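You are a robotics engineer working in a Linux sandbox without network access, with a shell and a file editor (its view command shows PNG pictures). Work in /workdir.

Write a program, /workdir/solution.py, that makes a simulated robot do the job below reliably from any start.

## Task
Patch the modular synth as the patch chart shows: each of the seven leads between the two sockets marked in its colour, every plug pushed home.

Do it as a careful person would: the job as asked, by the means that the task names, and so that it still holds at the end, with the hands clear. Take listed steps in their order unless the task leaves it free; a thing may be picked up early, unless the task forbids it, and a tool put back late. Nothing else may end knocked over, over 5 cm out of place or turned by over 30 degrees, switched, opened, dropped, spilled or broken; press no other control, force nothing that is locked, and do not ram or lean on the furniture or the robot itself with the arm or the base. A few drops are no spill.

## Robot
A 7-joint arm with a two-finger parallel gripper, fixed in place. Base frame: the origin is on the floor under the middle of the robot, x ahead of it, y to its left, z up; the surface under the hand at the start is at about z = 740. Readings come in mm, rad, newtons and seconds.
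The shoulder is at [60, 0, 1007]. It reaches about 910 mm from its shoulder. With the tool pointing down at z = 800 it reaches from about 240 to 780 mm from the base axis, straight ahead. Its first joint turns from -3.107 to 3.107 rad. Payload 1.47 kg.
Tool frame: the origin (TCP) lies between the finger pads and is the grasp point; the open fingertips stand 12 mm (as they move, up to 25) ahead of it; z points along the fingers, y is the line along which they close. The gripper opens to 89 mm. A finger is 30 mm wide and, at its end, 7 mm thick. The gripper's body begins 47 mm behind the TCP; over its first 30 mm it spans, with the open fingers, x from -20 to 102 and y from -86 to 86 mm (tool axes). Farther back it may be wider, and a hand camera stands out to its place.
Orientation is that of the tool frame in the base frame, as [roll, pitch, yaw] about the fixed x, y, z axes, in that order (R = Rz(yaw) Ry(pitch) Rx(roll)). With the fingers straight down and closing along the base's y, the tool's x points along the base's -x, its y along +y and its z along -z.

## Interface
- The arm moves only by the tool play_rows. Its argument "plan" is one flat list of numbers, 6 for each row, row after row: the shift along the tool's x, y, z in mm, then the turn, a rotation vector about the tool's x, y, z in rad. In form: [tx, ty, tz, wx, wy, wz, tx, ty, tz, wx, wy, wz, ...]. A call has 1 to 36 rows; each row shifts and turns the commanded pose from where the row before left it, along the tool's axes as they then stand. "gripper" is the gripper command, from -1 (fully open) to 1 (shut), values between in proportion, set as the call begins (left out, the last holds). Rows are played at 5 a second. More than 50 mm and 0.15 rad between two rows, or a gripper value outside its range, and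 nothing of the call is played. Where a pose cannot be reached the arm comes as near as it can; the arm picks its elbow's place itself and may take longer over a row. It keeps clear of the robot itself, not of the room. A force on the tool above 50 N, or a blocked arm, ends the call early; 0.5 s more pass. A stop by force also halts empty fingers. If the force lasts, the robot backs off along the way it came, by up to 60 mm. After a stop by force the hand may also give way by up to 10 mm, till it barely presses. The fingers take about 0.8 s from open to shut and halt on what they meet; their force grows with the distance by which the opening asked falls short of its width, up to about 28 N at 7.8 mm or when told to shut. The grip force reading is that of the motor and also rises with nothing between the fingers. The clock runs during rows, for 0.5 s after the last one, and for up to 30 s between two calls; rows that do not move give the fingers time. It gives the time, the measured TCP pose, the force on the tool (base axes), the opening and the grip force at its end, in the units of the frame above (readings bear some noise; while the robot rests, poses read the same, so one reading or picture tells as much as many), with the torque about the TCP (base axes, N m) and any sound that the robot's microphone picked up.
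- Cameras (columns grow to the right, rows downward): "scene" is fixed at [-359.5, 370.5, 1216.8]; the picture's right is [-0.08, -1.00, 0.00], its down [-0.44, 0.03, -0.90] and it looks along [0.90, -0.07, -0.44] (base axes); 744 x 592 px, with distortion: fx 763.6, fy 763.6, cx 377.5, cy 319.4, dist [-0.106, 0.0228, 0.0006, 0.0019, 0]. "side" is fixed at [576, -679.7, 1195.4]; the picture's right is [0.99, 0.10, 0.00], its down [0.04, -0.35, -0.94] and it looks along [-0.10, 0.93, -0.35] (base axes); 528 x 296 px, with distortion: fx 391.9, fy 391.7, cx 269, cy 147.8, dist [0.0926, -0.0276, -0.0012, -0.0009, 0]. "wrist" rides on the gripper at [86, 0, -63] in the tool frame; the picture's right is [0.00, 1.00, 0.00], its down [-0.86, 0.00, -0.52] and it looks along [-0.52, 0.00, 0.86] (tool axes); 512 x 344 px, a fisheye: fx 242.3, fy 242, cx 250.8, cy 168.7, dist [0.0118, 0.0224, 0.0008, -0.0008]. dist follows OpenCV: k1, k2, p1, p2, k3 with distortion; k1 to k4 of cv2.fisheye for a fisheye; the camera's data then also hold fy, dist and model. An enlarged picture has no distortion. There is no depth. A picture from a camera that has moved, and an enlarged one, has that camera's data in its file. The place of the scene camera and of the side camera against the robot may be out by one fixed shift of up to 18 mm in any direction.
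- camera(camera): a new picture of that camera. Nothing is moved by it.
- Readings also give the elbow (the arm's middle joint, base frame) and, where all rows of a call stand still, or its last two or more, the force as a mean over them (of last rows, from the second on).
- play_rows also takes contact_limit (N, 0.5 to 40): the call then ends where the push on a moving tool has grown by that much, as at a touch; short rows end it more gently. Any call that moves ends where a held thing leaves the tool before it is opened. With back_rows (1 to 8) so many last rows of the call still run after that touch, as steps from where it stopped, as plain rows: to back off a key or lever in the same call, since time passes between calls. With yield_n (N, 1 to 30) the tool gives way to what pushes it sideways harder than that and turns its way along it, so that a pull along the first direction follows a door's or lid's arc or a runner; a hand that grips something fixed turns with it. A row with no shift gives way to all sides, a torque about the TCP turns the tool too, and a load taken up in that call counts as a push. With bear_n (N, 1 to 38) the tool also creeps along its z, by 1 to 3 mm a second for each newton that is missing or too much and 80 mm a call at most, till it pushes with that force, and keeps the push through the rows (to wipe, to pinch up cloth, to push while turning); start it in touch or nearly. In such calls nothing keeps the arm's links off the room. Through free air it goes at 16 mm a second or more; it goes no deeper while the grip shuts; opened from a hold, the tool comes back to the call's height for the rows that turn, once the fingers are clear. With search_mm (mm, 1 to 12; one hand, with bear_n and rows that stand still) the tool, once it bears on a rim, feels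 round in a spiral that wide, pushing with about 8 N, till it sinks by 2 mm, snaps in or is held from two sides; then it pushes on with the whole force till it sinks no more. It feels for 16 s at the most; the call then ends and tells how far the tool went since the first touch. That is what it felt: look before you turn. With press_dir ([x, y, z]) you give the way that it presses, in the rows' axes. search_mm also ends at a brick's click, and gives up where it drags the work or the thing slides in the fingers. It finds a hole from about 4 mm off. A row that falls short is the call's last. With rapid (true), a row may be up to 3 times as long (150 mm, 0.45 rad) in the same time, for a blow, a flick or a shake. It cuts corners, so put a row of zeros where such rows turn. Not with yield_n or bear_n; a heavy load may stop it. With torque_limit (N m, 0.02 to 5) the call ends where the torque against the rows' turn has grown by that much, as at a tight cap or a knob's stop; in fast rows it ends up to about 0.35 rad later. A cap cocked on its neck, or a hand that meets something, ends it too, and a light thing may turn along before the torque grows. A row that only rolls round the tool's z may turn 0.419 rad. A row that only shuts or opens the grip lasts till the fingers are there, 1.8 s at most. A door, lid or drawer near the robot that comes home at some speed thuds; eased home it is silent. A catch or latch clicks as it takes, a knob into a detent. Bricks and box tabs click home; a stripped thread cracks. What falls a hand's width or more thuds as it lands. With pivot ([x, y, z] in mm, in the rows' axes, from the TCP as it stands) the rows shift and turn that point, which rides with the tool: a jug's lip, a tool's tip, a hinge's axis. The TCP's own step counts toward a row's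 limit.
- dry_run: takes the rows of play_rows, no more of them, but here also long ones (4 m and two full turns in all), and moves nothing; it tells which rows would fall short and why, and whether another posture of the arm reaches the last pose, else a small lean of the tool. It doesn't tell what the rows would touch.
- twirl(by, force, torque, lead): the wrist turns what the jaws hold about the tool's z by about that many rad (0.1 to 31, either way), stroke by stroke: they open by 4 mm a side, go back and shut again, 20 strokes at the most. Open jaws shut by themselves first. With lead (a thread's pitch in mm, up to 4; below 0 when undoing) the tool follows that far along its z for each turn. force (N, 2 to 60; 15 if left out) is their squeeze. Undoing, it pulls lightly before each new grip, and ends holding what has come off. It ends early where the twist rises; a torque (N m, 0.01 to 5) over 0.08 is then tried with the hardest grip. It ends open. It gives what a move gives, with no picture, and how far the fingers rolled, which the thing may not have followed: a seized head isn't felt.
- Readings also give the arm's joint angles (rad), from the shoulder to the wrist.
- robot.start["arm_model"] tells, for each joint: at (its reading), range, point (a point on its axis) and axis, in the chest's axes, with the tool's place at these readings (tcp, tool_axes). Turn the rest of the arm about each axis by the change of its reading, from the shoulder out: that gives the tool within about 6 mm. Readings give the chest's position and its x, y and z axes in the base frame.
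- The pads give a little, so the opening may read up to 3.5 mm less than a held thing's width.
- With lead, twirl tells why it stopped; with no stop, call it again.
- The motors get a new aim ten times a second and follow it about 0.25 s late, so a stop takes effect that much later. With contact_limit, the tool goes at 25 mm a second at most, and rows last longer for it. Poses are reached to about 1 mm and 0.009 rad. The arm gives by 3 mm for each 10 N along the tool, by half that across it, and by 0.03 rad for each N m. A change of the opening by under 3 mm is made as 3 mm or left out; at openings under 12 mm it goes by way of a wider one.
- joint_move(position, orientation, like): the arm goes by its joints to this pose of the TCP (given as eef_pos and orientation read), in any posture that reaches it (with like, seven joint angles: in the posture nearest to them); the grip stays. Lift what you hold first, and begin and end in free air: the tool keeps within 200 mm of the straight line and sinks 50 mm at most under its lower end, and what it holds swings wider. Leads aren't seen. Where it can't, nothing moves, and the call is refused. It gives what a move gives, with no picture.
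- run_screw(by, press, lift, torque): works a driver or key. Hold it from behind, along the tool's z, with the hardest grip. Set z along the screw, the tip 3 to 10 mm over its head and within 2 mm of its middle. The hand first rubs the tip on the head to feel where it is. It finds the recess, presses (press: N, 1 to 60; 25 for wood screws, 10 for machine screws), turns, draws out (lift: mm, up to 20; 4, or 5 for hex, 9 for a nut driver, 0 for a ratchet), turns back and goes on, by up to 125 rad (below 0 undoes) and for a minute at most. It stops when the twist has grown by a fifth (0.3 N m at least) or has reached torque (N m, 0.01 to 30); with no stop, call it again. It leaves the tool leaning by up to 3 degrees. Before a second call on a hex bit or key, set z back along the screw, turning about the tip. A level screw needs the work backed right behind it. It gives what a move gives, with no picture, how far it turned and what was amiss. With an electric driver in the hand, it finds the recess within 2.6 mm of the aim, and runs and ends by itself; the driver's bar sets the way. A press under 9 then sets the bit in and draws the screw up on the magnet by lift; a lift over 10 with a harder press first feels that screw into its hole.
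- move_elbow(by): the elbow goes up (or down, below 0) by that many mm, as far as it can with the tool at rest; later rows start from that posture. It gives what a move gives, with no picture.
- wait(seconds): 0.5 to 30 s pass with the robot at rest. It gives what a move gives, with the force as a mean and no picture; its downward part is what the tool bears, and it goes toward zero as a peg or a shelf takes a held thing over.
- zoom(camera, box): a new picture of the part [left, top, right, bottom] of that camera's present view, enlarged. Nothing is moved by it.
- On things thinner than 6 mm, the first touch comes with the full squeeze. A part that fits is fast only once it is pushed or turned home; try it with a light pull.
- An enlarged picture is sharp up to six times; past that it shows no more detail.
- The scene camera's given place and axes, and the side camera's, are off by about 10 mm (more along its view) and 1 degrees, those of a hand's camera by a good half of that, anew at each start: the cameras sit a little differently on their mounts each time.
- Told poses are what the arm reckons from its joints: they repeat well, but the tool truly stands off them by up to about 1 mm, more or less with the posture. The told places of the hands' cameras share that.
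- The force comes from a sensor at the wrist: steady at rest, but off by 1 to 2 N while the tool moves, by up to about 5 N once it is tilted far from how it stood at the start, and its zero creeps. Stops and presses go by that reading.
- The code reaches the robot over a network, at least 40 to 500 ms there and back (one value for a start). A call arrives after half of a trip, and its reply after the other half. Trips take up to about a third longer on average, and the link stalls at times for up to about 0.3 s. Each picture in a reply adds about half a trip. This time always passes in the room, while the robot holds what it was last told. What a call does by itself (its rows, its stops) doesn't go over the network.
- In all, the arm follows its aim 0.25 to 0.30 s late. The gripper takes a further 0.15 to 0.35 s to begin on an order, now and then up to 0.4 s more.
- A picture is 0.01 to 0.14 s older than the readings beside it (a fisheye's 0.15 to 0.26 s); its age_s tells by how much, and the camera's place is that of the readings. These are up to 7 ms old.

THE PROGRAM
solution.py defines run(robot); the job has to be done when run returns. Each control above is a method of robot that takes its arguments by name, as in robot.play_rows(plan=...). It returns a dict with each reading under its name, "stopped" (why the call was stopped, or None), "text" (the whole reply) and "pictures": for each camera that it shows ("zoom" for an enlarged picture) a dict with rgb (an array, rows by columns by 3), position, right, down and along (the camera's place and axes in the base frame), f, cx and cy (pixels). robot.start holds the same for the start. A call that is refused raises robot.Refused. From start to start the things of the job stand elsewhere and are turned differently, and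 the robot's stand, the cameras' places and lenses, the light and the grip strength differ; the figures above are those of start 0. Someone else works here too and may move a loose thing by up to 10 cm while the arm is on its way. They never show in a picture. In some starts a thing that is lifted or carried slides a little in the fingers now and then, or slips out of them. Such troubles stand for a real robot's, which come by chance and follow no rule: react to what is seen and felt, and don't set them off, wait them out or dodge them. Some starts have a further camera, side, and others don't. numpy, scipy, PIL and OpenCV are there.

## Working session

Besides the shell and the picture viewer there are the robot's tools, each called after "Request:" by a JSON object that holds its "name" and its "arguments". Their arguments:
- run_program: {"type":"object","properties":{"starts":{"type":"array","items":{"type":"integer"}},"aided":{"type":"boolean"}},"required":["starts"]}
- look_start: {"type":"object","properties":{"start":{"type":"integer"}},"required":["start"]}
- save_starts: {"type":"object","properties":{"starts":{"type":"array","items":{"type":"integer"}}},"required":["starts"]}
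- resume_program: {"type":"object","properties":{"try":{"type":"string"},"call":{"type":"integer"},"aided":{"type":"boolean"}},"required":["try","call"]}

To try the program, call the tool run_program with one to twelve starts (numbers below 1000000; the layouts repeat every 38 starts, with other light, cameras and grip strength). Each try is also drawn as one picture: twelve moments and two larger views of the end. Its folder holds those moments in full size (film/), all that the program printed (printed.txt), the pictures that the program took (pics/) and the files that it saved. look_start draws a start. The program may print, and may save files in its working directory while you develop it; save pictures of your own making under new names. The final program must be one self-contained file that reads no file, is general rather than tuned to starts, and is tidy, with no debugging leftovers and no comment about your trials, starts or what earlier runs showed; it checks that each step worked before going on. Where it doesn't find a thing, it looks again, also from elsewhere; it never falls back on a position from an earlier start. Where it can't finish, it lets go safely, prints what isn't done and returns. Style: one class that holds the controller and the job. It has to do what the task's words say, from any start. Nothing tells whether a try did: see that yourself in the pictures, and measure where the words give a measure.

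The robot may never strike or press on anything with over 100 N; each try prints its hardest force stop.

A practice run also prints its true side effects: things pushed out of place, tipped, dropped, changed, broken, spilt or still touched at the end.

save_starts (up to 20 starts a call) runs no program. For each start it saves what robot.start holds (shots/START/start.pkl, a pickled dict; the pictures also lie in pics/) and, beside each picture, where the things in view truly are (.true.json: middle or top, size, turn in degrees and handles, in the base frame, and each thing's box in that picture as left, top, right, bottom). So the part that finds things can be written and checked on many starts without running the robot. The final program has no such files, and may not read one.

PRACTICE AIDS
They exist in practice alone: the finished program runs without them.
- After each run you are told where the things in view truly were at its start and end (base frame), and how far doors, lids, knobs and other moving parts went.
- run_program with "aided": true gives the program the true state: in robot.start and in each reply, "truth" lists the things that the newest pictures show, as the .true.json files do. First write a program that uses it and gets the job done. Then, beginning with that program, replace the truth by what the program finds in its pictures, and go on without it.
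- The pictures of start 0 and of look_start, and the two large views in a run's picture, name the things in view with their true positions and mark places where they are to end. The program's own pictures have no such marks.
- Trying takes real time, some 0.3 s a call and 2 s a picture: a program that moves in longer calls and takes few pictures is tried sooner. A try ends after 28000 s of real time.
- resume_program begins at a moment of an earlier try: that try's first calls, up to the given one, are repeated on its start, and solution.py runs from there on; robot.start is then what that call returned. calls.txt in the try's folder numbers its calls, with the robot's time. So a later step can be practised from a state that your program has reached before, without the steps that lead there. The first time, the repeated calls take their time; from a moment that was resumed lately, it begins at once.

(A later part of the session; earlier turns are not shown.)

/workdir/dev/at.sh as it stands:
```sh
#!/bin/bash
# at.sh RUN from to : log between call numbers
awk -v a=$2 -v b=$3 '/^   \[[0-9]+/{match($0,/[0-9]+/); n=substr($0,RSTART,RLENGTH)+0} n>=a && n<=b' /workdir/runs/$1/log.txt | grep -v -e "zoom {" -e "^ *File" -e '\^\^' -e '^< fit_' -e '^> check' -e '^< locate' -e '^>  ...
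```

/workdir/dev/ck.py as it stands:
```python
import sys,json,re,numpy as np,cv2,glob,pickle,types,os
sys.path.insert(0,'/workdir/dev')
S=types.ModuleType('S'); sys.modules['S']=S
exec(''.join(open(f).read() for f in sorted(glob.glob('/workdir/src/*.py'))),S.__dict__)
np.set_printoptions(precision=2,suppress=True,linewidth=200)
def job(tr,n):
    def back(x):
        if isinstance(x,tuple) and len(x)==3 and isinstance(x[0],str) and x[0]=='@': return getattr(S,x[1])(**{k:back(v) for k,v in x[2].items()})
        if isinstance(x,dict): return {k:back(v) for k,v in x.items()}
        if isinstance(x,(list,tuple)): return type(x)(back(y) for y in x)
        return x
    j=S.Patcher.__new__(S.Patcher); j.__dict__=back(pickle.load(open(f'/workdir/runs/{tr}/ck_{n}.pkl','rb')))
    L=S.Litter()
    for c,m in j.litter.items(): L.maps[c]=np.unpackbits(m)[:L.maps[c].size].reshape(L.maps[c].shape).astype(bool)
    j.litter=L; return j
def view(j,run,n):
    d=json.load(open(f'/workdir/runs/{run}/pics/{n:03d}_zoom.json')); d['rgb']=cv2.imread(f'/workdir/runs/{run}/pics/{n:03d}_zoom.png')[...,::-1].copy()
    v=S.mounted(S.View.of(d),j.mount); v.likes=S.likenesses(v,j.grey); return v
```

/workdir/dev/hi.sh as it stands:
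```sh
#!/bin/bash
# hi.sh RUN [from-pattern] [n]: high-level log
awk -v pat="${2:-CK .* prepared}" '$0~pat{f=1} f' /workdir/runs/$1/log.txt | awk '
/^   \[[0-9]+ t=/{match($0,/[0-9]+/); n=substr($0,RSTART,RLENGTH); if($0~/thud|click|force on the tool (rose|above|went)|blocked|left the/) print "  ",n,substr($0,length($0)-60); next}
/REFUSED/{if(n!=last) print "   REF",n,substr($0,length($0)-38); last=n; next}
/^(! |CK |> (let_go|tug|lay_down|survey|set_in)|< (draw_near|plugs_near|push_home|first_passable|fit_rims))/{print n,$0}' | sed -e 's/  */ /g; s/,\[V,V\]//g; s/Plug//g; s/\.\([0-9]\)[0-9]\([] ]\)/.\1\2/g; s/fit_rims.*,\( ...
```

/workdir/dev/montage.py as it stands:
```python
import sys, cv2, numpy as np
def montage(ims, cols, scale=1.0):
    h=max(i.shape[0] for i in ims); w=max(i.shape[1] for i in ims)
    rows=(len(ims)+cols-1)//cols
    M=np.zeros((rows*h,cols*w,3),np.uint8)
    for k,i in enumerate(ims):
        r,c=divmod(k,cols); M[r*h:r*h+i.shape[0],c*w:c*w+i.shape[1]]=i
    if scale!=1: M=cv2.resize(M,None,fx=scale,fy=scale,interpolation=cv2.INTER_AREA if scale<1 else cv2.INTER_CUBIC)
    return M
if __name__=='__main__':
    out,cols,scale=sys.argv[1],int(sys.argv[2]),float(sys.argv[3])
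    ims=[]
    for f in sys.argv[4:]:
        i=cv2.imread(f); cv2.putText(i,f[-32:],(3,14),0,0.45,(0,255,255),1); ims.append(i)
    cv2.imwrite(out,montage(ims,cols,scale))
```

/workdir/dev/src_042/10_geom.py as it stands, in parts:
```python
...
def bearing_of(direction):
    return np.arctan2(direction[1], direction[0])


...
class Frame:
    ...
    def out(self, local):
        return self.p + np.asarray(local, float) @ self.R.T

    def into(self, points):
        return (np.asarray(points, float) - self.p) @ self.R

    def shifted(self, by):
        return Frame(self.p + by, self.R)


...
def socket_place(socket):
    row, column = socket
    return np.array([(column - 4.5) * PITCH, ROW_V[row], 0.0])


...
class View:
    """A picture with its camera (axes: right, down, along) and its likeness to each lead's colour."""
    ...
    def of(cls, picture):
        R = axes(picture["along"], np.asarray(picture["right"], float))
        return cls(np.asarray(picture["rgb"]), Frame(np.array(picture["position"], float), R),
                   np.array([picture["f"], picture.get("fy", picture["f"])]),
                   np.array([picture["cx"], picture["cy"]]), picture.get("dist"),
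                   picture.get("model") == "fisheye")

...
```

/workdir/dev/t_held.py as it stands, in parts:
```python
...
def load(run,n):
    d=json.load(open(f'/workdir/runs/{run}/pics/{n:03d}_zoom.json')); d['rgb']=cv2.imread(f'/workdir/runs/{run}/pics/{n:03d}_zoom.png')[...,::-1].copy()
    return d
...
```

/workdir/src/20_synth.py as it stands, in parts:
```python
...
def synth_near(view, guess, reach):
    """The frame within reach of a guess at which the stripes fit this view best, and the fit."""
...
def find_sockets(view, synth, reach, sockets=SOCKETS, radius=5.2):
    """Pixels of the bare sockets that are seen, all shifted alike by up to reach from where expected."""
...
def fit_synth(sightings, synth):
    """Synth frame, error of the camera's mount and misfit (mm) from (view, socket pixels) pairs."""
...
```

Request:
{"name": "run_program", "arguments": {"starts": [18,19,20,22,23,25,26,27]}}

```text
start 18: the program ran to its end; ended at 1093 s after 794 calls; force stops 0; side effects: none; picture: runs/044_start18/film.png
truly, at the start (base frame, mm): red patch lead middle [147.0, 609.0, 742.0]; red patch plug middle [194.0, 522.0, 745.0], turned -136.0 degrees; red patch plug middle [227.0, 551.0, 745.0], turned -136.0 degrees; yellow patch lead middle [466.0, 94.0, 742.0]; yellow patch plug middle [388.0, 156.0, 745.0], turned -138.0 degrees; yellow patch plug middle [422.0, 183.0, 745.0], turned -138.0 degrees; purple patch lead middle [753.0, 141.0, 742.0]; purple patch plug middle [658.0, 173.0, 745.0], turned -119.0 degrees; purple patch plug middle [681.0, 211.0, 745.0], turned -118.0 degrees; blue patch lead middle [169.0, 372.0, 743.0]; blue patch plug middle [208.0, 285.0, 745.0], turned -145.0 degrees; blue patch plug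 middle [246.0, 308.0, 745.0], turned -145.0 degrees; green patch lead middle [292.0, 682.0, 742.0]; green patch plug middle [381.0, 637.0, 745.0], turned -101.0 degrees; green patch plug middle [391.0, 680.0, 745.0], turned -101.0 degrees; orange patch lead middle [654.0, 138.0, 742.0]
truly, at the end (base frame, mm): red patch lead middle [346.0, 460.0, 888.0]; red patch plug middle [315.0, 444.0, 803.0], turned -137.0 degrees; red patch plug middle [339.0, 418.0, 803.0], turned -112.0 degrees; yellow patch lead middle [358.0, 419.0, 885.0]; yellow patch plug middle [386.0, 367.0, 803.0], turned 28.0 degrees; yellow patch plug middle [286.0, 417.0, 803.0], turned 22.0 degrees; purple patch lead middle [366.0, 420.0, 885.0]; purple patch plug middle [410.0, 341.0, 803.0], turned 67.0 degrees; purple patch plug middle [291.0, 469.0, 803.0], turned 19.0 degrees; blue patch lead middle [355.0, 375.0, 892.0]; blue patch plug middle [310.0, 391.0, 803.0], turned -149.0 degrees; blue patch plug middle [382.0, 314.0, 803.0], turned -108.0 degrees; green patch lead middle [424.0, 334.0, 891.0]; green patch plug middle [358.0, 340.0, 803.0], turned -165.0 degrees; green patch plug middle [458.0, 290.0, 803.0], turned -92.0 degrees; orange patch lead middle [418.0, 310.0, 885.0]
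red [1, 1] 184; purple [1, 1] 329; yellow [1, 1] 475; green [1, 1] 619; blue [1, 1] 758; orange [1, 1] 910; white [1, 1] 1082; All seven leads are patched.

start 19: the program ran to its end; ended at 1033 s after 801 calls; force stops 0; side effects: none; picture: runs/044_start19/film.png
truly, at the start (base frame, mm): red patch lead middle [217.0, 565.0, 744.0]; red patch plug middle [306.0, 512.0, 745.0], turned -113.0 degrees; red patch plug middle [314.0, 563.0, 745.0], turned -105.0 degrees; yellow patch lead middle [466.0, 89.0, 742.0]; yellow patch plug middle [425.0, 179.0, 745.0], turned -166.0 degrees; yellow patch plug middle [468.0, 188.0, 745.0], turned -165.0 degrees; purple patch lead middle [773.0, 138.0, 742.0]; purple patch plug middle [683.0, 183.0, 745.0], turned -127.0 degrees; purple patch plug middle [711.0, 217.0, 745.0], turned -126.0 degrees; blue patch lead middle [231.0, 410.0, 742.0]; blue patch plug middle [297.0, 339.0, 745.0], turned -131.0 degrees; blue patch plug middle [325.0, 373.0, 745.0], turned -131.0 degrees; green patch lead middle [332.0, 663.0, 742.0]; green patch plug middle [397.0, 587.0, 745.0], turned -123.0 degrees; green patch plug middle [423.0, 623.0, 745.0], turned -123.0 degrees; orange patch lead middle [687.0, 71.0, 742.0]
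truly, at the end (base frame, mm): red patch lead middle [429.0, 455.0, 885.0]; red patch plug middle [401.0, 432.0, 803.0], turned -171.0 degrees; red patch plug middle [426.0, 408.0, 803.0], turned -111.0 degrees; yellow patch lead middle [446.0, 412.0, 883.0]; yellow patch plug middle [477.0, 360.0, 803.0], turned 62.0 degrees; yellow patch plug middle [374.0, 404.0, 803.0], turned 20.0 degrees; purple patch lead middle [454.0, 414.0, 884.0]; purple patch plug middle [502.0, 336.0, 803.0], turned 79.0 degrees; purple patch plug middle [375.0, 456.0, 803.0], turned 6.0 degrees; blue patch lead middle [459.0, 376.0, 880.0]; blue patch plug middle [399.0, 380.0, 803.0], turned -144.0 degrees; blue patch plug middle [476.0, 308.0, 803.0], turned -91.0 degrees; green patch lead middle [520.0, 330.0, 890.0]; green patch plug middle [450.0, 332.0, 803.0], turned -161.0 degrees; green patch plug middle [553.0, 288.0, 803.0], turned -95.0 degrees; orange patch lead middle [537.0, 310.0, 877.0]
red [1, 1] 206; purple [1, 1] 342; yellow [1, 1] 477; green [1, 1] 616; blue [1, 1] 757; orange [1, 1] 889; white [1, 1] 1021; All seven leads are patched.

start 20: the program ran to its end; ended at 1118 s after 806 calls; force stops 0; side effects: none; picture: runs/044_start20/film.png
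truly, at the start (base frame, mm): red patch lead middle [453.0, 202.0, 742.0]; red patch plug middle [478.0, 106.0, 745.0], turned -149.0 degrees; red patch plug middle [517.0, 126.0, 745.0], turned -150.0 degrees; yellow patch lead middle [389.0, -372.0, 742.0]; yellow patch plug middle [345.0, -286.0, 745.0], turned -159.0 degrees; yellow patch plug middle [386.0, -270.0, 745.0], turned -161.0 degrees; purple patch lead middle [541.0, -524.0, 742.0]; purple patch plug middle [522.0, -426.0, 745.0], turned -180.0 degrees; purple patch plug middle [566.0, -427.0, 745.0], turned -179.0 degrees; blue patch lead middle [296.0, 60.0, 742.0]; blue patch plug middle [336.0, -31.0, 745.0], turned -140.0 degrees; blue patch plug middle [372.0, -5.0, 745.0], turned -141.0 degrees; green patch lead middle [642.0, 216.0, 742.0]; green patch plug middle [599.0, 126.0, 745.0], turned 171.0 degrees; green patch plug middle [642.0, 117.0, 745.0], turned 171.0 degrees; orange patch lead middle [474.0, -513.0, 742.0]
truly, at the end (base frame, mm): red patch lead middle [558.0, -51.0, 891.0]; red patch plug middle [529.0, -26.0, 803.0], turned 157.0 degrees; red patch plug middle [529.0, -61.0, 803.0], turned -161.0 degrees; yellow patch lead middle [542.0, -82.0, 887.0]; yellow patch plug middle [531.0, -131.0, 803.0], turned 6.0 degrees; yellow patch plug middle [490.0, -27.0, 803.0], turned -25.0 degrees; purple patch lead middle [547.0, -80.0, 887.0]; purple patch plug middle [531.0, -166.0, 803.0], turned 2.0 degrees; purple patch plug middle [528.0, 9.0, 803.0], turned -31.0 degrees; blue patch lead middle [517.0, -110.0, 891.0]; blue patch plug middle [490.0, -62.0, 803.0], turned -174.0 degrees; blue patch plug middle [492.0, -167.0, 803.0], turned -158.0 degrees; green patch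 lead middle [535.0, -184.0, 892.0]; green patch plug middle [492.0, -132.0, 803.0], turned 145.0 degrees; green patch plug middle [533.0, -236.0, 803.0], turned -138.0 degrees; orange patch lead middle [540.0, -210.0, 873.0]
red [1, 1] 190; purple [1, 1] 335; yellow [1, 1] 488; green [1, 1] 644; blue [1, 1] 796; orange [1, 1] 953; white [1, 1] 1107; All seven leads are patched.

start 22: the program ran to its end; ended at 1060 s after 822 calls; force stops 0; side effects: none; picture: runs/044_start22/film.png
truly, at the start (base frame, mm): red patch lead middle [235.0, 549.0, 742.0]; red patch plug middle [275.0, 458.0, 745.0], turned -141.0 degrees; red patch plug middle [310.0, 484.0, 745.0], turned -141.0 degrees; yellow patch lead middle [570.0, 1.0, 744.0]; yellow patch plug middle [485.0, 53.0, 745.0], turned -134.0 degrees; yellow patch plug middle [517.0, 83.0, 745.0], turned -136.0 degrees; purple patch lead middle [790.0, 80.0, 742.0]; purple patch plug middle [731.0, 161.0, 745.0], turned -154.0 degrees; purple patch plug middle [771.0, 178.0, 745.0], turned -153.0 degrees; blue patch lead middle [216.0, 271.0, 742.0]; blue patch plug middle [304.0, 224.0, 745.0], turned -103.0 degrees; blue patch plug middle [316.0, 267.0, 745.0], turned -103.0 degrees; green patch lead middle [333.0, 614.0, 742.0]; green patch plug middle [343.0, 514.0, 745.0], turned -158.0 degrees; green patch plug middle [385.0, 528.0, 745.0], turned -158.0 degrees; orange patch lead middle [669.0, -29.0, 742.0]
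truly, at the end (base frame, mm): red patch lead middle [462.0, 393.0, 886.0]; red patch plug middle [420.0, 383.0, 803.0], turned -158.0 degrees; red patch plug middle [445.0, 359.0, 803.0], turned -125.0 degrees; yellow patch lead middle [466.0, 360.0, 883.0]; yellow patch plug middle [496.0, 311.0, 803.0], turned 86.0 degrees; yellow patch plug middle [393.0, 355.0, 803.0], turned 19.0 degrees; purple patch lead middle [475.0, 368.0, 882.0]; purple patch plug middle [521.0, 287.0, 803.0], turned 79.0 degrees; purple patch plug middle [394.0, 407.0, 803.0], turned 5.0 degrees; blue patch lead middle [471.0, 314.0, 892.0]; blue patch plug middle [418.0, 331.0, 803.0], turned -165.0 degrees; blue patch plug middle [494.0, 259.0, 803.0], turned -104.0 degrees; green patch lead middle [536.0, 276.0, 893.0]; green patch plug middle [469.0, 283.0, 803.0], turned -161.0 degrees; green patch plug middle [572.0, 239.0, 803.0], turned -106.0 degrees; orange patch lead middle [556.0, 261.0, 878.0]
red [1, 1] 187; purple [1, 1] 328; yellow [1, 1] 461; green [1, 1] 608; blue [1, 1] 750; orange [1, 1] 893; white [1, 1] 1050; All seven leads are patched.

start 23: the program ran to its end; ended at 3190 s after 2027 calls; force stops 1, the hardest at 50 N; side effects: none; picture: runs/044_start23/film.png
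truly, at the start (base frame, mm): red patch lead middle [507.0, 260.0, 742.0]; red patch plug middle [462.0, 171.0, 745.0], turned 169.0 degrees; red patch plug middle [505.0, 161.0, 745.0], turned 168.0 degrees; yellow patch lead middle [338.0, -254.0, 745.0]; yellow patch plug middle [305.0, -158.0, 745.0], turned 179.0 degrees; yellow patch plug middle [349.0, -159.0, 745.0], turned -177.0 degrees; purple patch lead middle [594.0, -443.0, 742.0]; purple patch plug middle [533.0, -364.0, 745.0], turned -153.0 degrees; purple patch plug middle [573.0, -346.0, 745.0], turned -152.0 degrees; blue patch lead middle [369.0, 134.0, 742.0]; blue patch plug middle [369.0, 64.0, 745.0], turned -32.0 degrees; blue patch plug middle [409.0, 47.0, 745.0], turned 154.0 degrees; green patch lead middle [649.0, 250.0, 742.0]; green patch plug middle [629.0, 152.0, 745.0], turned -176.0 degrees; green patch plug middle [673.0, 153.0, 745.0], turned -176.0 degrees; orange patch lead middle [422.0, -314.0, 742.0]
truly, at the end (base frame, mm): red patch lead middle [590.0, 180.0, 755.0]; red patch plug middle [535.0, 116.0, 747.0], turned -103.0 degrees; red patch plug middle [503.0, 197.0, 748.0], turned 154.0 degrees; yellow patch lead middle [561.0, 109.0, 799.0]; yellow patch plug middle [524.0, 43.0, 803.0], turned -15.0 degrees; yellow patch plug middle [482.0, 154.0, 752.0], turned -55.0 degrees; purple patch lead middle [529.0, 91.0, 803.0]; purple patch plug middle [523.0, 8.0, 803.0], turned -41.0 degrees; purple patch plug middle [473.0, 204.0, 746.0], turned 21.0 degrees; blue patch lead middle [444.0, 87.0, 776.0]; blue patch plug middle [484.0, 10.0, 803.0], turned -134.0 degrees; blue patch plug middle [386.0, 115.0, 747.0], turned 137.0 degrees; green patch lead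 middle [547.0, -4.0, 858.0]; green patch plug middle [486.0, 45.0, 803.0], turned 29.0 degrees; green patch plug middle [520.0, -62.0, 803.0], turned -156.0 degrees; orange patch lead middle [422.0, -314.0, 742.0]
red lead: the plug did not stay in its socket
red lead: there is no clear way
red lead: the plug did not stay in its socket
red lead: the red plug did not go home
red lead: the plug did not stay in its socket
red lead: the plug did not stay in its socket
red [0, 0] 682; purple lead: the plug did not stay in its socket
purple lead: the plug did not stay in its socket
purple lead: the purple lead cannot be reached
purple lead: the purple lead cannot be reached
purple lead: the fingers did not close on the purple plug's barrel
purple lead: the fingers did not close on the purple plug's barrel
purple [0, 1] 1500; yellow lead: the plug did not stay in its socket
yellow lead: the plug did not stay in its socket
yellow lead: the plug did not stay in its socket
yellow lead: the yellow lead cannot be reached
yellow lead: the yellow lead cannot be reached
yellow lead: the yellow lead cannot be reached
yellow [0, 1] 2292; green [1, 1] 2471; blue lead: the plug did not stay in its socket
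blue lead: no socket is seen
blue lead: no socket is seen
blue lead: the plug did not stay in its socket
blue lead: no socket is seen
blue [1, 1] 3182; too long
Not done: red, yellow, purple, orange, white

start 25: the program ran to its end; ended at 1261 s after 819 calls; force stops 0; side effects: none; picture: runs/044_start25/film.png
truly, at the start (base frame, mm): red patch lead middle [294.0, 510.0, 742.0]; red patch plug middle [366.0, 441.0, 745.0], turned -118.0 degrees; red patch plug middle [388.0, 478.0, 745.0], turned -119.0 degrees; yellow patch lead middle [636.0, 0.0, 745.0]; yellow patch plug middle [552.0, 55.0, 745.0], turned -140.0 degrees; yellow patch plug middle [586.0, 83.0, 745.0], turned -138.0 degrees; purple patch lead middle [817.0, 28.0, 742.0]; purple patch plug middle [766.0, 114.0, 745.0], turned -160.0 degrees; purple patch plug middle [808.0, 128.0, 745.0], turned -159.0 degrees; blue patch lead middle [352.0, 237.0, 742.0]; blue patch plug middle [445.0, 201.0, 745.0], turned -96.0 degrees; blue patch plug middle [452.0, 245.0, 745.0], turned -96.0 degrees; green patch lead middle [449.0, 660.0, 742.0]; green patch plug middle [502.0, 575.0, 745.0], turned -132.0 degrees; green patch plug middle [533.0, 606.0, 745.0], turned -132.0 degrees; orange patch lead middle [732.0, -29.0, 742.0]
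truly, at the end (base frame, mm): red patch lead middle [496.0, 395.0, 887.0]; red patch plug middle [466.0, 376.0, 803.0], turned -155.0 degrees; red patch plug middle [491.0, 351.0, 803.0], turned -137.0 degrees; yellow patch lead middle [515.0, 350.0, 882.0]; yellow patch plug middle [541.0, 302.0, 803.0], turned 46.0 degrees; yellow patch plug middle [439.0, 348.0, 803.0], turned 14.0 degrees; purple patch lead middle [521.0, 356.0, 883.0]; purple patch plug middle [566.0, 278.0, 803.0], turned 73.0 degrees; purple patch plug middle [441.0, 400.0, 803.0], turned 1.0 degrees; blue patch lead middle [519.0, 308.0, 890.0]; blue patch plug middle [464.0, 323.0, 803.0], turned -176.0 degrees; blue patch plug middle [539.0, 250.0, 803.0], turned -106.0 degrees; green patch lead middle [581.0, 268.0, 892.0]; green patch plug middle [514.0, 274.0, 803.0], turned -158.0 degrees; green patch plug middle [616.0, 229.0, 803.0], turned -94.0 degrees; orange patch lead middle [601.0, 251.0, 877.0]
red [1, 1] 230; purple [1, 1] 401; yellow [1, 1] 574; green [1, 1] 752; blue [1, 1] 917; orange [1, 1] 1079; white [1, 1] 1248; All seven leads are patched.

start 26: the program ran to its end; ended at 1429 s after 934 calls; force stops 0; side effects: none; picture: runs/044_start26/film.png
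truly, at the start (base frame, mm): red patch lead middle [248.0, 516.0, 742.0]; red patch plug middle [309.0, 437.0, 745.0], turned -126.0 degrees; red patch plug middle [337.0, 471.0, 745.0], turned -127.0 degrees; yellow patch lead middle [464.0, -4.0, 742.0]; yellow patch plug middle [424.0, 87.0, 745.0], turned -166.0 degrees; yellow patch plug middle [467.0, 96.0, 745.0], turned -166.0 degrees; purple patch lead middle [814.0, 99.0, 742.0]; purple patch plug middle [729.0, 152.0, 745.0], turned -132.0 degrees; purple patch plug middle [760.0, 183.0, 745.0], turned -131.0 degrees; blue patch lead middle [137.0, 381.0, 742.0]; blue patch plug middle [194.0, 300.0, 745.0], turned -129.0 degrees; blue patch plug middle [224.0, 333.0, 745.0], turned -133.0 degrees; green patch lead middle [282.0, 592.0, 742.0]; green patch plug middle [342.0, 512.0, 745.0], turned -127.0 degrees; green patch plug middle [371.0, 546.0, 745.0], turned -127.0 degrees; orange patch lead middle [712.0, 0.0, 742.0]
truly, at the end (base frame, mm): red patch lead middle [434.0, 372.0, 887.0]; red patch plug middle [401.0, 352.0, 803.0], turned -149.0 degrees; red patch plug middle [428.0, 330.0, 803.0], turned -121.0 degrees; yellow patch lead middle [455.0, 331.0, 878.0]; yellow patch plug middle [481.0, 285.0, 803.0], turned 54.0 degrees; yellow patch plug middle [376.0, 322.0, 803.0], turned 20.0 degrees; purple patch lead middle [459.0, 338.0, 882.0]; purple patch plug middle [508.0, 263.0, 803.0], turned 73.0 degrees; purple patch plug middle [374.0, 374.0, 803.0], turned -10.0 degrees; blue patch lead middle [458.0, 289.0, 891.0]; blue patch plug middle [403.0, 300.0, 803.0], turned -150.0 degrees; blue patch plug middle [483.0, 233.0, 803.0], turned -110.0 degrees; green patch lead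 middle [525.0, 255.0, 891.0]; green patch plug middle [456.0, 255.0, 803.0], turned -164.0 degrees; green patch plug middle [562.0, 218.0, 803.0], turned -89.0 degrees; orange patch lead middle [546.0, 241.0, 874.0]
red [1, 1] 218; purple [1, 1] 393; yellow [1, 1] 572; green [1, 1] 759; blue [1, 1] 919; orange [1, 1] 1076; white lead: the white plug did not find its socket
white [1, 1] 1417; All seven leads are patched.

start 27: the program ran to its end; ended at 1372 s after 876 calls; force stops 0; side effects: none; picture: runs/044_start27/film.png
truly, at the start (base frame, mm): red patch lead middle [202.0, 593.0, 742.0]; red patch plug middle [279.0, 531.0, 745.0], turned -111.0 degrees; red patch plug middle [300.0, 569.0, 745.0], turned -118.0 degrees; yellow patch lead middle [545.0, 130.0, 742.0]; yellow patch plug middle [453.0, 169.0, 745.0], turned -124.0 degrees; yellow patch plug middle [479.0, 205.0, 745.0], turned -123.0 degrees; purple patch lead middle [755.0, 129.0, 742.0]; purple patch plug middle [689.0, 205.0, 745.0], turned -149.0 degrees; purple patch plug middle [728.0, 226.0, 745.0], turned -148.0 degrees; blue patch lead middle [177.0, 328.0, 742.0]; blue patch plug middle [262.0, 278.0, 745.0], turned -98.0 degrees; blue patch plug middle [276.0, 320.0, 745.0], turned -107.0 degrees; green patch lead middle [304.0, 714.0, 742.0]; green patch plug middle [336.0, 619.0, 745.0], turned -145.0 degrees; green patch plug middle [373.0, 642.0, 745.0], turned -145.0 degrees; orange patch lead middle [713.0, 54.0, 742.0]
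truly, at the end (base frame, mm): red patch lead middle [432.0, 463.0, 886.0]; red patch plug middle [401.0, 445.0, 803.0], turned -137.0 degrees; red patch plug middle [424.0, 418.0, 803.0], turned -115.0 degrees; yellow patch lead middle [445.0, 425.0, 879.0]; yellow patch plug middle [469.0, 365.0, 803.0], turned 44.0 degrees; yellow patch plug middle [372.0, 420.0, 803.0], turned 1.0 degrees; purple patch lead middle [453.0, 423.0, 882.0]; purple patch plug middle [491.0, 338.0, 803.0], turned 73.0 degrees; purple patch plug middle [379.0, 472.0, 803.0], turned 1.0 degrees; blue patch lead middle [447.0, 373.0, 890.0]; blue patch plug middle [394.0, 393.0, 803.0], turned 178.0 degrees; blue patch plug middle [462.0, 313.0, 803.0], turned -111.0 degrees; green patch lead middle [504.0, 327.0, 892.0]; green patch plug middle [439.0, 340.0, 803.0], turned -167.0 degrees; green patch plug middle [537.0, 285.0, 803.0], turned -99.0 degrees; orange patch lead middle [523.0, 309.0, 877.0]
red [1, 1] 212; purple [1, 1] 376; yellow [1, 1] 549; green [1, 1] 720; blue [1, 1] 885; orange [1, 1] 1053; white lead: the fingers met something beside the white plug
white [1, 1] 1359; All seven leads are patched.
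```

```bash
cd /workdir; grep -n "sight_synth\|^CK" runs/044_start23/log.txt | head -20 | cut -c1-100; dev/hi.sh 044_start23 'CK .* prepared' 40; ls runs/044_start23 | grep "^n_" | head -20 | tr '\n' ' '
```

```text
5:> sight_synth V 60
6:< sight_synth False
10:> sight_synth V 60
11:< sight_synth True
24:> sight_synth V 30
25:< sight_synth True
29:> sight_synth V 30
30:< sight_synth True
34:> sight_synth V 8
35:< sight_synth True
39:> sight_synth V 8
40:< sight_synth True
44:> sight_synth V 8
45:< sight_synth True
60:CK 40 prepared
815:CK 422 red
1641:CK 943 purple
2433:CK 1453 yellow
2644:CK 1560 green
3435:CK 2011 blue
 CK 40 prepared
45 < plugs_near [[([458.8 160.9 745.2],[-0.2 -0.9 -0. ])]]
45 > tug red [467.5 195.8 745.2]
70 < plugs_near [[([238.9 231.8 745.4 ],[-0.9 -0.1 -0.0])],[([320.8 152.8 745.5],[ 0. -0.9 -0.1])]]
72 < draw_near [([238.9 231.8 745.4 ],[-0.9 -0.1 -0.0]),Grip(75,-1,28,0)]
   rims 1.3
 REF 92 ng [ 0.9 -0. 0. 2.8 1.2 -0.5 0.2]
96 > set_in red [1,1] -0.39
   rims 2.0 2.0 2.0
112 ! push_home Failed: the plug did not stay in its socket
112 ! plug_in Failed: the plug did not stay in its socket
112 > let_go red
129 < plugs_near [[([441.7 70.2 752.2],[-0.5 0.0 -0.8])]]
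131 < draw_near [([441.7 70.2 752.2],[-0.5 0.0 -0.8]),Grip(68,-1,28,0)]
   rims 1.5
139 ! hoist Failed: there is no clear way
139 ! lay_out Failed: there is no clear way
139 ! bring Failed: there is no clear way
139 ! plug_in Failed: there is no clear way
139 > let_go red
143 > lay_down red
 REF 144 ng [ 1.6 0.5 -1.8 2.6 1. 1.1 0.4]
162 < plugs_near [[([354. 10.2 744.7],[-0.6 0.7 -0.2])]]
164 < draw_near [([354. 10.2 744.7],[-0.6 0.7 -0.2]),Grip(75,-1,28,8)]
   rims 1.1
187 > set_in red [1,2] 0.48
   rims 2.0 2.0 2.1
202 ! push_home Failed: the plug did not stay in its socket
202 ! plug_in Failed: the plug did not stay in its socket
202 > let_go red
216 < plugs_near [[([425.1 198.7 745.2],[-0.7 -0.6 -0.2])]]
219 < draw_near [([425.1 198.7 745.2],[-0.7 -0.6 -0.2]),Grip(105,-1,4,0)]
227 < first_passable 1
230 > lay_down red
232 < first_passable 0
250 < plugs_near [[([296.5 355.3 745.0],[-0.9 0.0 -0.2])],[([296.5 355.2 745.1],[-0.9 0.0 -0.2])]]
252 < draw_near [([296.5 355.2 745.1],[-0.9 0.0 -0.2]),Grip(75,-1,28,0)]
   rims 1.3
 REF 273 ng [ 0.7 -0.1 0.1 2.8 1.2 -0.4 0.1]
277 > set_in red [1,1] -0.39
n_0113_f_push_home.jpg n_0114_w_push_home.jpg n_0141_f_bring.jpg n_0142_w_bring.jpg n_0203_f_push_home.jpg n_0204_w_push_home.jpg n_0344_f_push_home.jpg n_0345_w_push_home.jpg n_0414_f_push_home.jpg n_0415_w_push_home.jpg n_0470_f_push_home.jpg n_0471_w_push_home.jpg n_0571_f_push_home.jpg n_0572_w_push_home.jpg n_0910_f_grasp.jpg n_0911_w_grasp.jpg n_0935_f_grasp.jpg n_0936_w_grasp.jpg n_1045_f_push_home.jpg n_1046_w_push_home.jpg 
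```

```bash
cd /workdir; r=runs/044_start23; dev/at.sh 044_start23 96 112 | cut -c1-160; python3 dev/montage.py /tmp/m103.png 3 0.7 $r/n_0113_f_push_home.jpg $r/n_0114_w_push_home.jpg $r/n_0203_f_push_home.jpg $r/pics/000_scene.png $(ls $r/d_*tug.jpg | head -1) $r/n_0344_f_push_home.jpg; cd dev; python3 - <<'E'
from ck import *
j=job('044_start23',40); print(j.room.synth.p,np.degrees(S.bearing_of(j.room.synth.R[:,0])),j.mount,[len(f) for v,f in j.sightings])
for s in [(1,4),(1,5),(0,5),(0,4),(1,7)]: print(s,j.room.synth.out(S.socket_place(s)))
E
```

```text
 [96] r 4 p=[507.7 156.4 848.8] F=[-0.2 -0.1 0.2] w=10.0 
< bring [[1,1],-0.39]
> set_in red [1,1] -0.39
< check_held True held Plug([-12.13 -0.12 27.73],[-0.96 0. 0.27])
 [98] r 3 p=[506.6 157.1 838.0] F=[-0.2 -0.2 0.1] w=10.0 
> find_socket [1,1]
< find_socket [527.82 148.31 793.09]
< check_held True held Plug([-12.16 -0.14 27.75],[-0.96 0. 0.27])
 [102] r 3 p=[507.5 157.7 829.4] F=[-0.1 0.1 0.2] w=10.0 
 [103] r 3 p=[506.5 156.9 829.8] F=[0.0 -0.1 0.2] w=10.0 
 [104] r 3 p=[507.5 157.4 828.5] F=[0.0 -0.1 0.1] w=10.0 
 [105] r 8 {lim: 3.0} p=[507.6 157.2 820.7] F=[0.0 -0.2 0.2] w=10.0 
 [106] r 6 {lim: 8} p=[507.4 156.9 815.1] F=[-0.2 -0.1 0.2] w=10.0 
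< check_held True held Plug([-12.02 -0.2 27.68],[-0.96 -0. 0.28])
< set_in [527.82 148.31 793.09]
> push_home [1,1] [527.82 148.31 793.09] -0.39
> take_by_neck [527.82 148.31 793.09] -0.39 18.00
 [108] r 3 {g: 0.6} p=[507.4 157.0 815.4] F=[0.0 0.1 0.3] w=18.0 
 [109] r 3 p=[516.7 153.1 845.6] F=[0.0 0.0 0.1] w=18.0 
 [110] r 3 p=[518.3 153.2 845.3] F=[-0.1 0.0 0.2] w=18.0 
 [111] r 2 {g: 1.0} p=[518.3 153.1 845.4] F=[0.0 0.1 0.1] w=0.0 
 [112] r 1 p=[518.5 153.3 870.6] F=[0.0 0.1 0.0] w=0.0 
! push_home Failed: the plug did not stay in its socket
[503.54  26.38 793.09] -92.35093780257732 [-4.39 -1.82  8.86  0.02 -0.   -0.01] [10, 14, 9, 10, 11, 14]
(1, 4) [523.75  43.07 793.09]
(1, 5) [522.31   8.1  793.09]
(0, 5) [483.34   9.7  793.09]
(0, 4) [484.78  44.67 793.09]
(1, 7) [519.44 -61.84 793.09]
```

View /tmp/m103.png

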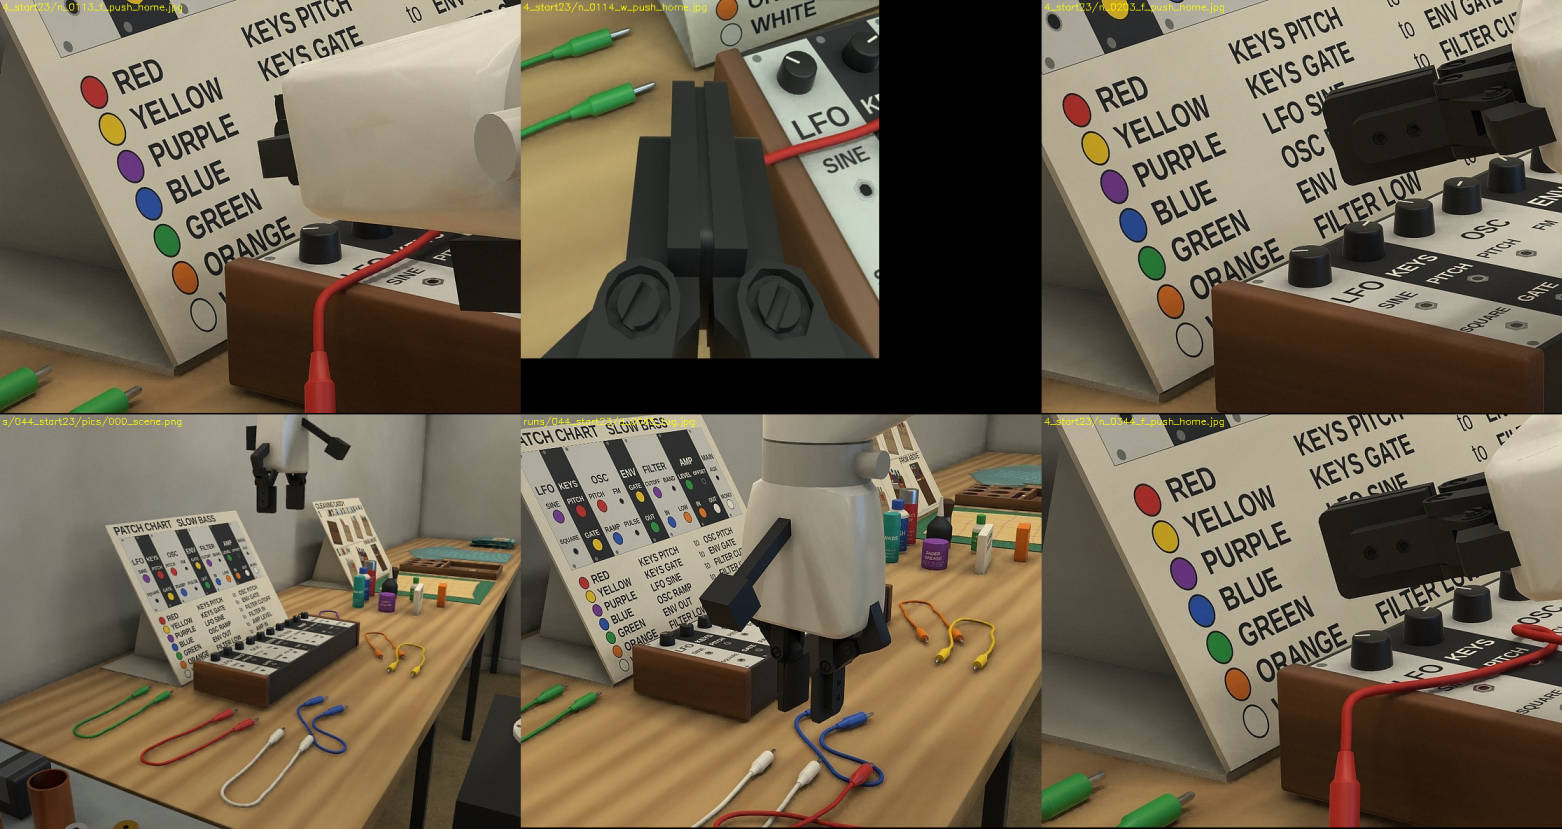

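```bash
cd /workdir; sed -n '1,75p' src/20_synth.py; sed -n '/^def fit_synth/,/^def /p' src/20_synth.py; sed -n 1,24p runs/044_start23/log.txt | cut -c1-150; python3 dev/montage.py /tmp/m104.png 3 0.8 runs/044_start23/pics/000_wrist.png $(ls runs/044_start23/pics/*zoom.png | sort -V | head -2)
```

```text
# ---------------------------------------------------------------- finding the synth

def shade(view):
    """+1 where the picture is light grey, -1 where it is black, 0 where it is coloured."""
    rgb = cv2.GaussianBlur(view.rgb.astype(np.float32), (0, 0), 0.8) + 4
    light = rgb.mean(-1)
    level = np.percentile(light, 90)
    pale = np.clip((rgb.min(-1) / rgb.max(-1) - 0.5) / 0.2, 0, 1)
    return (np.clip((light / level - 0.45) / 0.3, 0, 1) * pale
            - np.clip((0.5 - light / level) / 0.2, 0, 1)).astype(np.float32)


def stripes(u, v, v_range):
    """The modules' pattern of light (+1) and black (-1), 0 off the panel."""
    column = np.floor(u / PITCH + 5)
    inside = (column >= 0) & (column < 10) & (v > v_range[0]) & (v < v_range[1])
    return np.where(np.isin(column, LIGHT_COLUMNS), 0.8, -1.2) * inside


def stripe_scores(view, cell, xs, ys, yaws):
    """How well the panel's stripes fit the view, by yaw and place in the plane of the panel."""
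    values, valid = view.sample(plane_grid(upright(0, 0, TABLE + PANEL_HEIGHT, 0), xs, ys), shade(view))
    seen = values * valid
    seen -= cv2.GaussianBlur(seen, (0, 0), 50 / cell)
    dx, dy = np.meshgrid(*[np.arange(-int(205 / cell), int(205 / cell) + 1) * cell] * 2)
    scores = []
    for c, s in zip(np.cos(yaws), np.sin(yaws)):
        pattern = stripes(c * dx + s * dy, c * dy - s * dx, PANEL_V).astype(np.float32)
        scores.append(cv2.filter2D(seen, -1, pattern / np.abs(pattern).sum(), borderType=cv2.BORDER_CONSTANT))
    return np.array(scores)


def synth_candidates(views, count=3):
    """Likely frames of the synth within reach and facing the robot, best first."""
    cell, yaws = 5.0, np.radians(np.arange(-180, 180, 3))
    xs, ys = np.arange(-300, 1000, cell), np.arange(-1000, 1000, cell)
    total = 0
    for view in views:
        scores = stripe_scores(view, cell, xs, ys, yaws)
        total = total + 0.3 * scores + ndimage.maximum_filter(scores, (3, 7, 7))
    x, y = np.meshgrid(xs, ys)
    facing = np.cos(yaws)[:, None, None] * y - np.sin(yaws)[:, None, None] * x
    total[(facing < 200) | (np.hypot(x, y) > 820)] = -9
    found = []
    for _ in range(count):
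        k, row, column = np.unravel_index(total.argmax(), total.shape)
        found.append(upright(xs[column], ys[row], TABLE + PANEL_HEIGHT, yaws[k]))
        total[:, np.hypot(x - xs[column], y - ys[row]) < 80] = -9
    return found


def synth_near(view, guess, reach):
    """The frame within reach of a guess at which the stripes fit this view best, and the fit."""
    cell = 2.0
    yaws = np.arctan2(guess.R[1, 0], guess.R[0, 0]) + np.radians(np.arange(-6, 6.1, 0.75)) * reach / 30
    span = np.arange(-210 - reach, 211 + reach, cell)
    scores = stripe_scores(view, cell, guess.p[0] + span, guess.p[1] + span, yaws)
    scores[:, np.hypot(*np.meshgrid(span, span)) > reach] = -9
    k, row, column = np.unravel_index(scores.argmax(), scores.shape)
    return upright(guess.p[0] + span[column], guess.p[1] + span[row], guess.p[2], yaws[k]), scores.max()


def socket_middle(view, grey, place, radius):
    """The middle of the bare socket near a place, about which it looks the same after half a turn."""
    cell = 0.25
    span = np.arange(-21, 22) * cell
    window = np.hypot(*np.meshgrid(span, span)) < radius
    for _ in range(6):
        patch, valid = view.sample(plane_grid(place, span, span), grey)
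        patch = cv2.GaussianBlur(patch, (0, 0), 1.2)
        dv, du = np.gradient(patch + patch[::-1, ::-1], cell)
        odd = (patch - patch[::-1, ::-1])[window]
        step = np.linalg.lstsq(np.column_stack([du[window], dv[window]]), -odd, rcond=None)[0]
def fit_synth(sightings, synth):
    """Synth frame, error of the camera's mount and misfit (mm) from (view, socket pixels) pairs."""
    start = np.r_[synth.p[:2], TABLE + PANEL_HEIGHT, bearing_of(synth.R[:, 0])]
    synth_spread = np.array([30, 30, 1.0, 0.1])
    mount_spread = np.array([5, 5, 5, 0.008, 0.008, 0.008])
    posture_spread = np.array([0.4, 0.4, 0.4, 0.001, 0.001, 0.001])
    data = [(view, np.array([socket_place(s) for s in found]), np.array(list(found.values())))
            for view, found in sightings]

    def misfits(x):
        frame = upright(*(start + x[:4] * synth_spread))
        parts = []
        for k, (view, places, pixels) in enumerate(data):
            seen = mounted(view, x[4:10] * mount_spread + x[10 + 6 * k:16 + 6 * k] * posture_spread)
            points = frame.out(places)
            scale = seen.frame.into(points)[:, 2:] / seen.focal
            parts.append(((seen.project(points) - pixels) * scale).ravel())
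        return np.concatenate(parts)

    x = optimize.least_squares(lambda x: np.r_[softened(misfits(x) / 0.08), x],
                               np.zeros(10 + 6 * len(data)), max_nfev=60).x
    return upright(*(start + x[:4] * synth_spread)), x[4:10] * mount_spread, np.median(np.abs(misfits(x)))
> find_synth
   [1 t=8.4] joint_move 0  p=[475.4, -125.8, 1052.1] F=[-0.1, 0.1, 0.2] w=88.8 q=[-0.3, -0.2, -0.0, 2.0, 0.1, 1.3, 1.8]   
   [2 t=9.4] play_rows 1  p=[475.5, -125.7, 1052.3] F=[0.0, 0.0, 0.0] w=88.8 q=[-0.3, -0.2, -0.0, 2.0, 0.1, 1.3, 1.8]   
   [3] zoom {'camera': 'wrist', 'box': [103, 6, 400, 214]}
> sight_synth V 60
< sight_synth False
   [4 t=12.3] joint_move 0  p=[492.1, -18.5, 1052.1] F=[-0.2, 0.2, -0.3] w=88.8 q=[-0.1, -0.2, 0.0, 2.0, 0.1, 1.3, 2.0]   
   [5 t=14.2] play_rows 1  p=[492.5, -17.2, 1051.9] F=[-0.2, 0.0, 0.0] w=88.8 q=[-0.1, -0.2, 0.0, 2.0, 0.1, 1.3, 2.0]   
   [6] zoom {'camera': 'wrist', 'box': [102, 5, 400, 214]}
> sight_synth V 60
< sight_synth True
> read_patch
   [7 t=16.7] joint_move 0  p=[443.2, -44.5, 1073.4] F=[-0.2, -0.2, 0.2] w=88.8 q=[-0.1, -0.8, -0.1, 2.7, 0.4, 0.6, 2.5]   
   [8 t=17.8] play_rows 1  p=[443.7, -44.2, 1073.9] F=[-0.1, 0.2, 0.1] w=88.8 q=[-0.1, -0.8, -0.1, 2.7, 0.4, 0.6, 2.5]   
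   [9] zoom {'camera': 'wrist', 'box': [97, 36, 409, 254]}
   [10 t=20.4] joint_move 0  p=[460.8, -93.3, 1064.0] F=[0.1, 0.1, 0.2] w=88.8 q=[-0.2, -0.7, -0.1, 2.7, 0.2, 0.5, 2.8]   
   [11 t=21.5] play_rows 1  p=[460.9, -93.2, 1064.1] F=[0.1, 0.1, 0.1] w=88.8 q=[-0.2, -0.7, -0.1, 2.7, 0.2, 0.5, 2.8]   
   [12] zoom {'camera': 'wrist', 'box': [90, 32, 414, 258]}
< read_patch ['yellow', 'blue', 'green', 'orange', 'white', 'purple', 'red']
> calibrate
   [13 t=24.7] joint_move 0  p=[498.5, 41.2, 928.0] F=[-0.1, 0.1, 0.1] w=88.8 q=[0.3, 0.0, 0.0, 2.1, -0.5, 1.2, 2.1]   
   [14 t=25.8] play_rows 1  p=[498.6, 41.0, 928.2] F=[-0.1, 0.0, 0.1] w=88.8 q=[0.3, 0.0, 0.0, 2.1, -0.5, 1.2, 2.1]   
   [15] zoom {'camera': 'wrist', 'box': [115, 50, 390, 243]}
> sight_synth V 30
```

View /tmp/m104.png

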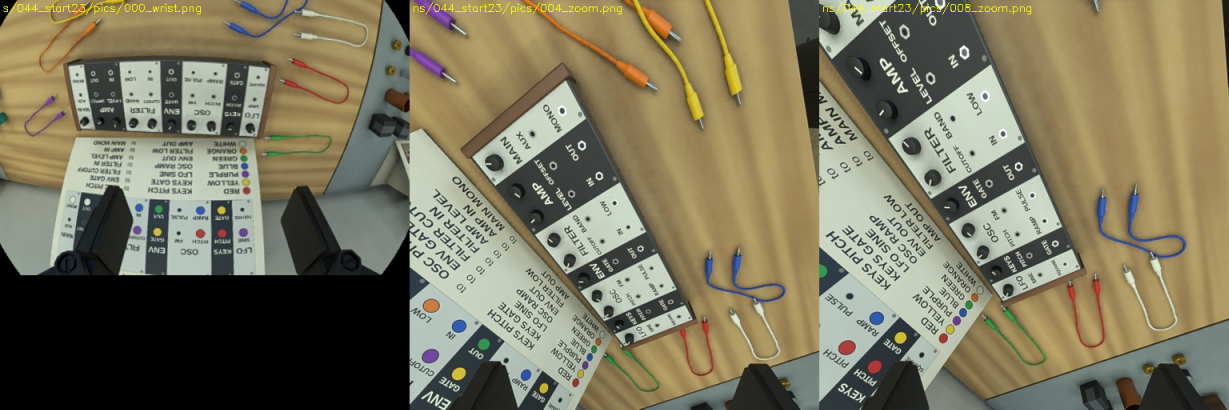

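```bash
cd /workdir/dev; cat > t36.py <<'E'
from ck import *
from S import *
from multiprocessing import Pool
def raw(run,k):
    f=sorted(glob.glob(f'/workdir/runs/{run}/pics/*_zoom.json'),key=lambda f:int(os.path.basename(f).split('_')[0]))[k]
    d=json.load(open(f)); d['rgb']=cv2.imread(f[:-4]+'png')[...,::-1].copy(); return View.of(d)
def f(a):
    run,k=a
    cks=sorted(int(x.split('_')[-1][:-4]) for x in glob.glob(f'/workdir/runs/{run}/ck_*.pkl')); j=job(run,cks[0]); v=raw(run,k)
    s=j.room.synth
    if run=='044_start23': s=s.shifted(105*s.R[:,0])
    g,sc=synth_near(v,s,60); fo=find_sockets(v,g,10)
    mis=fit_synth([(v,fo)],g)[2] if len(fo)>3 else -1
    al=[synth_near(v,s.shifted(d*s.R[:,0]),20)[1] for d in (-105,105)]
    cols=sorted({c for _,ff in j.sightings for _,c in ff})
    return f'{run} {k} sc {sc:.2f} alias {max(al):.2f} off {s.into(g.p)[:2].round(0)} n {len(fo)} mis {mis:.3f} ends {[sum((r,c) in ff for _,ff in j.sightings for r in (0,1)) for c in (0,9)]} n {[len(ff) for _,ff in j.sightings]} mount {j.mount[:3].round(0)}'
if __name__=='__main__':
    runs=sorted(os.path.basename(r) for r in glob.glob('/workdir/runs/04[0234]_*'))
    with Pool(2) as p: print('\n'.join(p.map(f,[(r,0) for r in runs]+[('044_start23',1)])))
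E
python3 t36.py
```

```text
040_start1 0 sc 0.58 alias 0.36 off [-0.  6.] n 13 mis 0.030 ends [6, 4] n [13, 16, 16, 16, 15, 16] mount [  4.  -0. -15.]
040_start10 0 sc 0.72 alias 0.39 off [ 1. -1.] n 20 mis 0.023 ends [8, 6] n [20, 16, 16, 16, 15, 18] mount [ 2. -1.  4.]
040_start11 0 sc 0.63 alias 0.34 off [-4.  6.] n 12 mis 0.022 ends [6, 4] n [12, 16, 16, 16, 15, 18] mount [ 2. -5.  9.]
040_start2 0 sc 0.71 alias 0.37 off [-2.  6.] n 20 mis 0.016 ends [8, 6] n [20, 16, 16, 15, 15, 16] mount [ 2. -6.  2.]
040_start5 0 sc 0.71 alias 0.39 off [  2. -10.] n 20 mis 0.015 ends [8, 6] n [20, 16, 16, 14, 14, 17] mount [-7.  1.  4.]
040_start6 0 sc 0.61 alias 0.35 off [-4. -1.] n 10 mis 0.031 ends [7, 4] n [10, 16, 16, 14, 15, 17] mount [-7. -7. 15.]
040_start7 0 sc 0.72 alias 0.39 off [0. 0.] n 20 mis 0.018 ends [7, 6] n [20, 16, 16, 15, 14, 16] mount [ 3. -1.  3.]
040_start9 0 sc 0.69 alias 0.35 off [-4. -4.] n 20 mis 0.029 ends [9, 6] n [20, 16, 16, 14, 16, 17] mount [-6. -1.  5.]
042_start12 0 sc 0.63 alias 0.36 off [-8. -4.] n 17 mis 0.021 ends [6, 6] n [17, 16, 16, 14, 15, 17] mount [ -3.  -6. -11.]
042_start13 0 sc 0.67 alias 0.35 off [ 3. -6.] n 20 mis 0.015 ends [8, 6] n [20, 16, 16, 15, 15, 16] mount [-3.  4. -3.]
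042_start16 0 sc 0.68 alias 0.35 off [ 9. -8.] n 20 mis 0.027 ends [9, 6] n [20, 16, 16, 16, 16, 18] mount [-2.  9.  6.]
042_start21 0 sc 0.67 alias 0.36 off [-4. -0.] n 14 mis 0.022 ends [9, 4] n [14, 16, 16, 16, 16, 18] mount [-2. -4.  8.]
042_start24 0 sc 0.66 alias 0.35 off [0. 6.] n 20 mis 0.026 ends [7, 6] n [20, 16, 16, 16, 15, 16] mount [ 7. -1. -7.]
042_start9 0 sc 0.69 alias 0.35 off [-4. -4.] n 20 mis 0.019 ends [9, 6] n [20, 15, 16, 15, 16, 17] mount [-6. -1.  5.]
043_start15 0 sc 0.65 alias 0.36 off [ 3. -3.] n 20 mis 0.028 ends [8, 4] n [16, 16, 16, 15, 15, 17] mount [-1.  3. -3.]
043_start16 0 sc 0.68 alias 0.35 off [ 9. -8.] n 20 mis 0.028 ends [9, 6] n [20, 16, 16, 16, 16, 17] mount [-2.  9.  5.]
043_start17 0 sc 0.69 alias 0.37 off [ 4. -7.] n 20 mis 0.022 ends [9, 6] n [20, 16, 16, 15, 16, 18] mount [-6.  3.  4.]
043_start24 0 sc 0.65 alias 0.34 off [0. 6.] n 20 mis 0.025 ends [7, 6] n [20, 16, 16, 16, 15, 16] mount [ 7. -1. -7.]
044_start18 0 sc 0.64 alias 0.35 off [-6.  3.] n 17 mis 0.018 ends [7, 4] n [14, 16, 16, 16, 15, 16] mount [  3.  -5. -12.]
044_start19 0 sc 0.71 alias 0.40 off [-0. -3.] n 19 mis 0.023 ends [9, 6] n [19, 16, 16, 16, 16, 18] mount [-3.  0. -1.]
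044_start20 0 sc 0.72 alias 0.39 off [ 2. -0.] n 20 mis 0.022 ends [8, 6] n [20, 16, 16, 16, 15, 18] mount [ 1. -2.  1.]
044_start22 0 sc 0.71 alias 0.40 off [-0. -3.] n 20 mis 0.016 ends [8, 6] n [20, 16, 16, 16, 15, 18] mount [-2. -1. -2.]
044_start23 0 sc 0.61 alias 0.34 off [-10.  -0.] n 10 mis 0.016 ends [0, 6] n [10, 14, 9, 10, 11, 14] mount [-4. -2.  9.]
044_start25 0 sc 0.67 alias 0.36 off [-0. -3.] n 20 mis 0.031 ends [9, 6] n [20, 16, 16, 15, 16, 17] mount [-1.  3.  2.]
044_start26 0 sc 0.67 alias 0.34 off [4. 8.] n 16 mis 0.016 ends [8, 4] n [16, 16, 16, 15, 15, 17] mount [ 5. -3.  8.]
044_start27 0 sc 0.72 alias 0.36 off [7. 5.] n 20 mis 0.015 ends [8, 6] n [20, 16, 16, 16, 14, 15] mount [4. 1. 5.]
044_start23 1 sc 0.58 alias 0.34 off [-6. -2.] n 13 mis 0.013 ends [0, 6] n [10, 14, 9, 10, 11, 14] mount [-4. -2.  9.]
```

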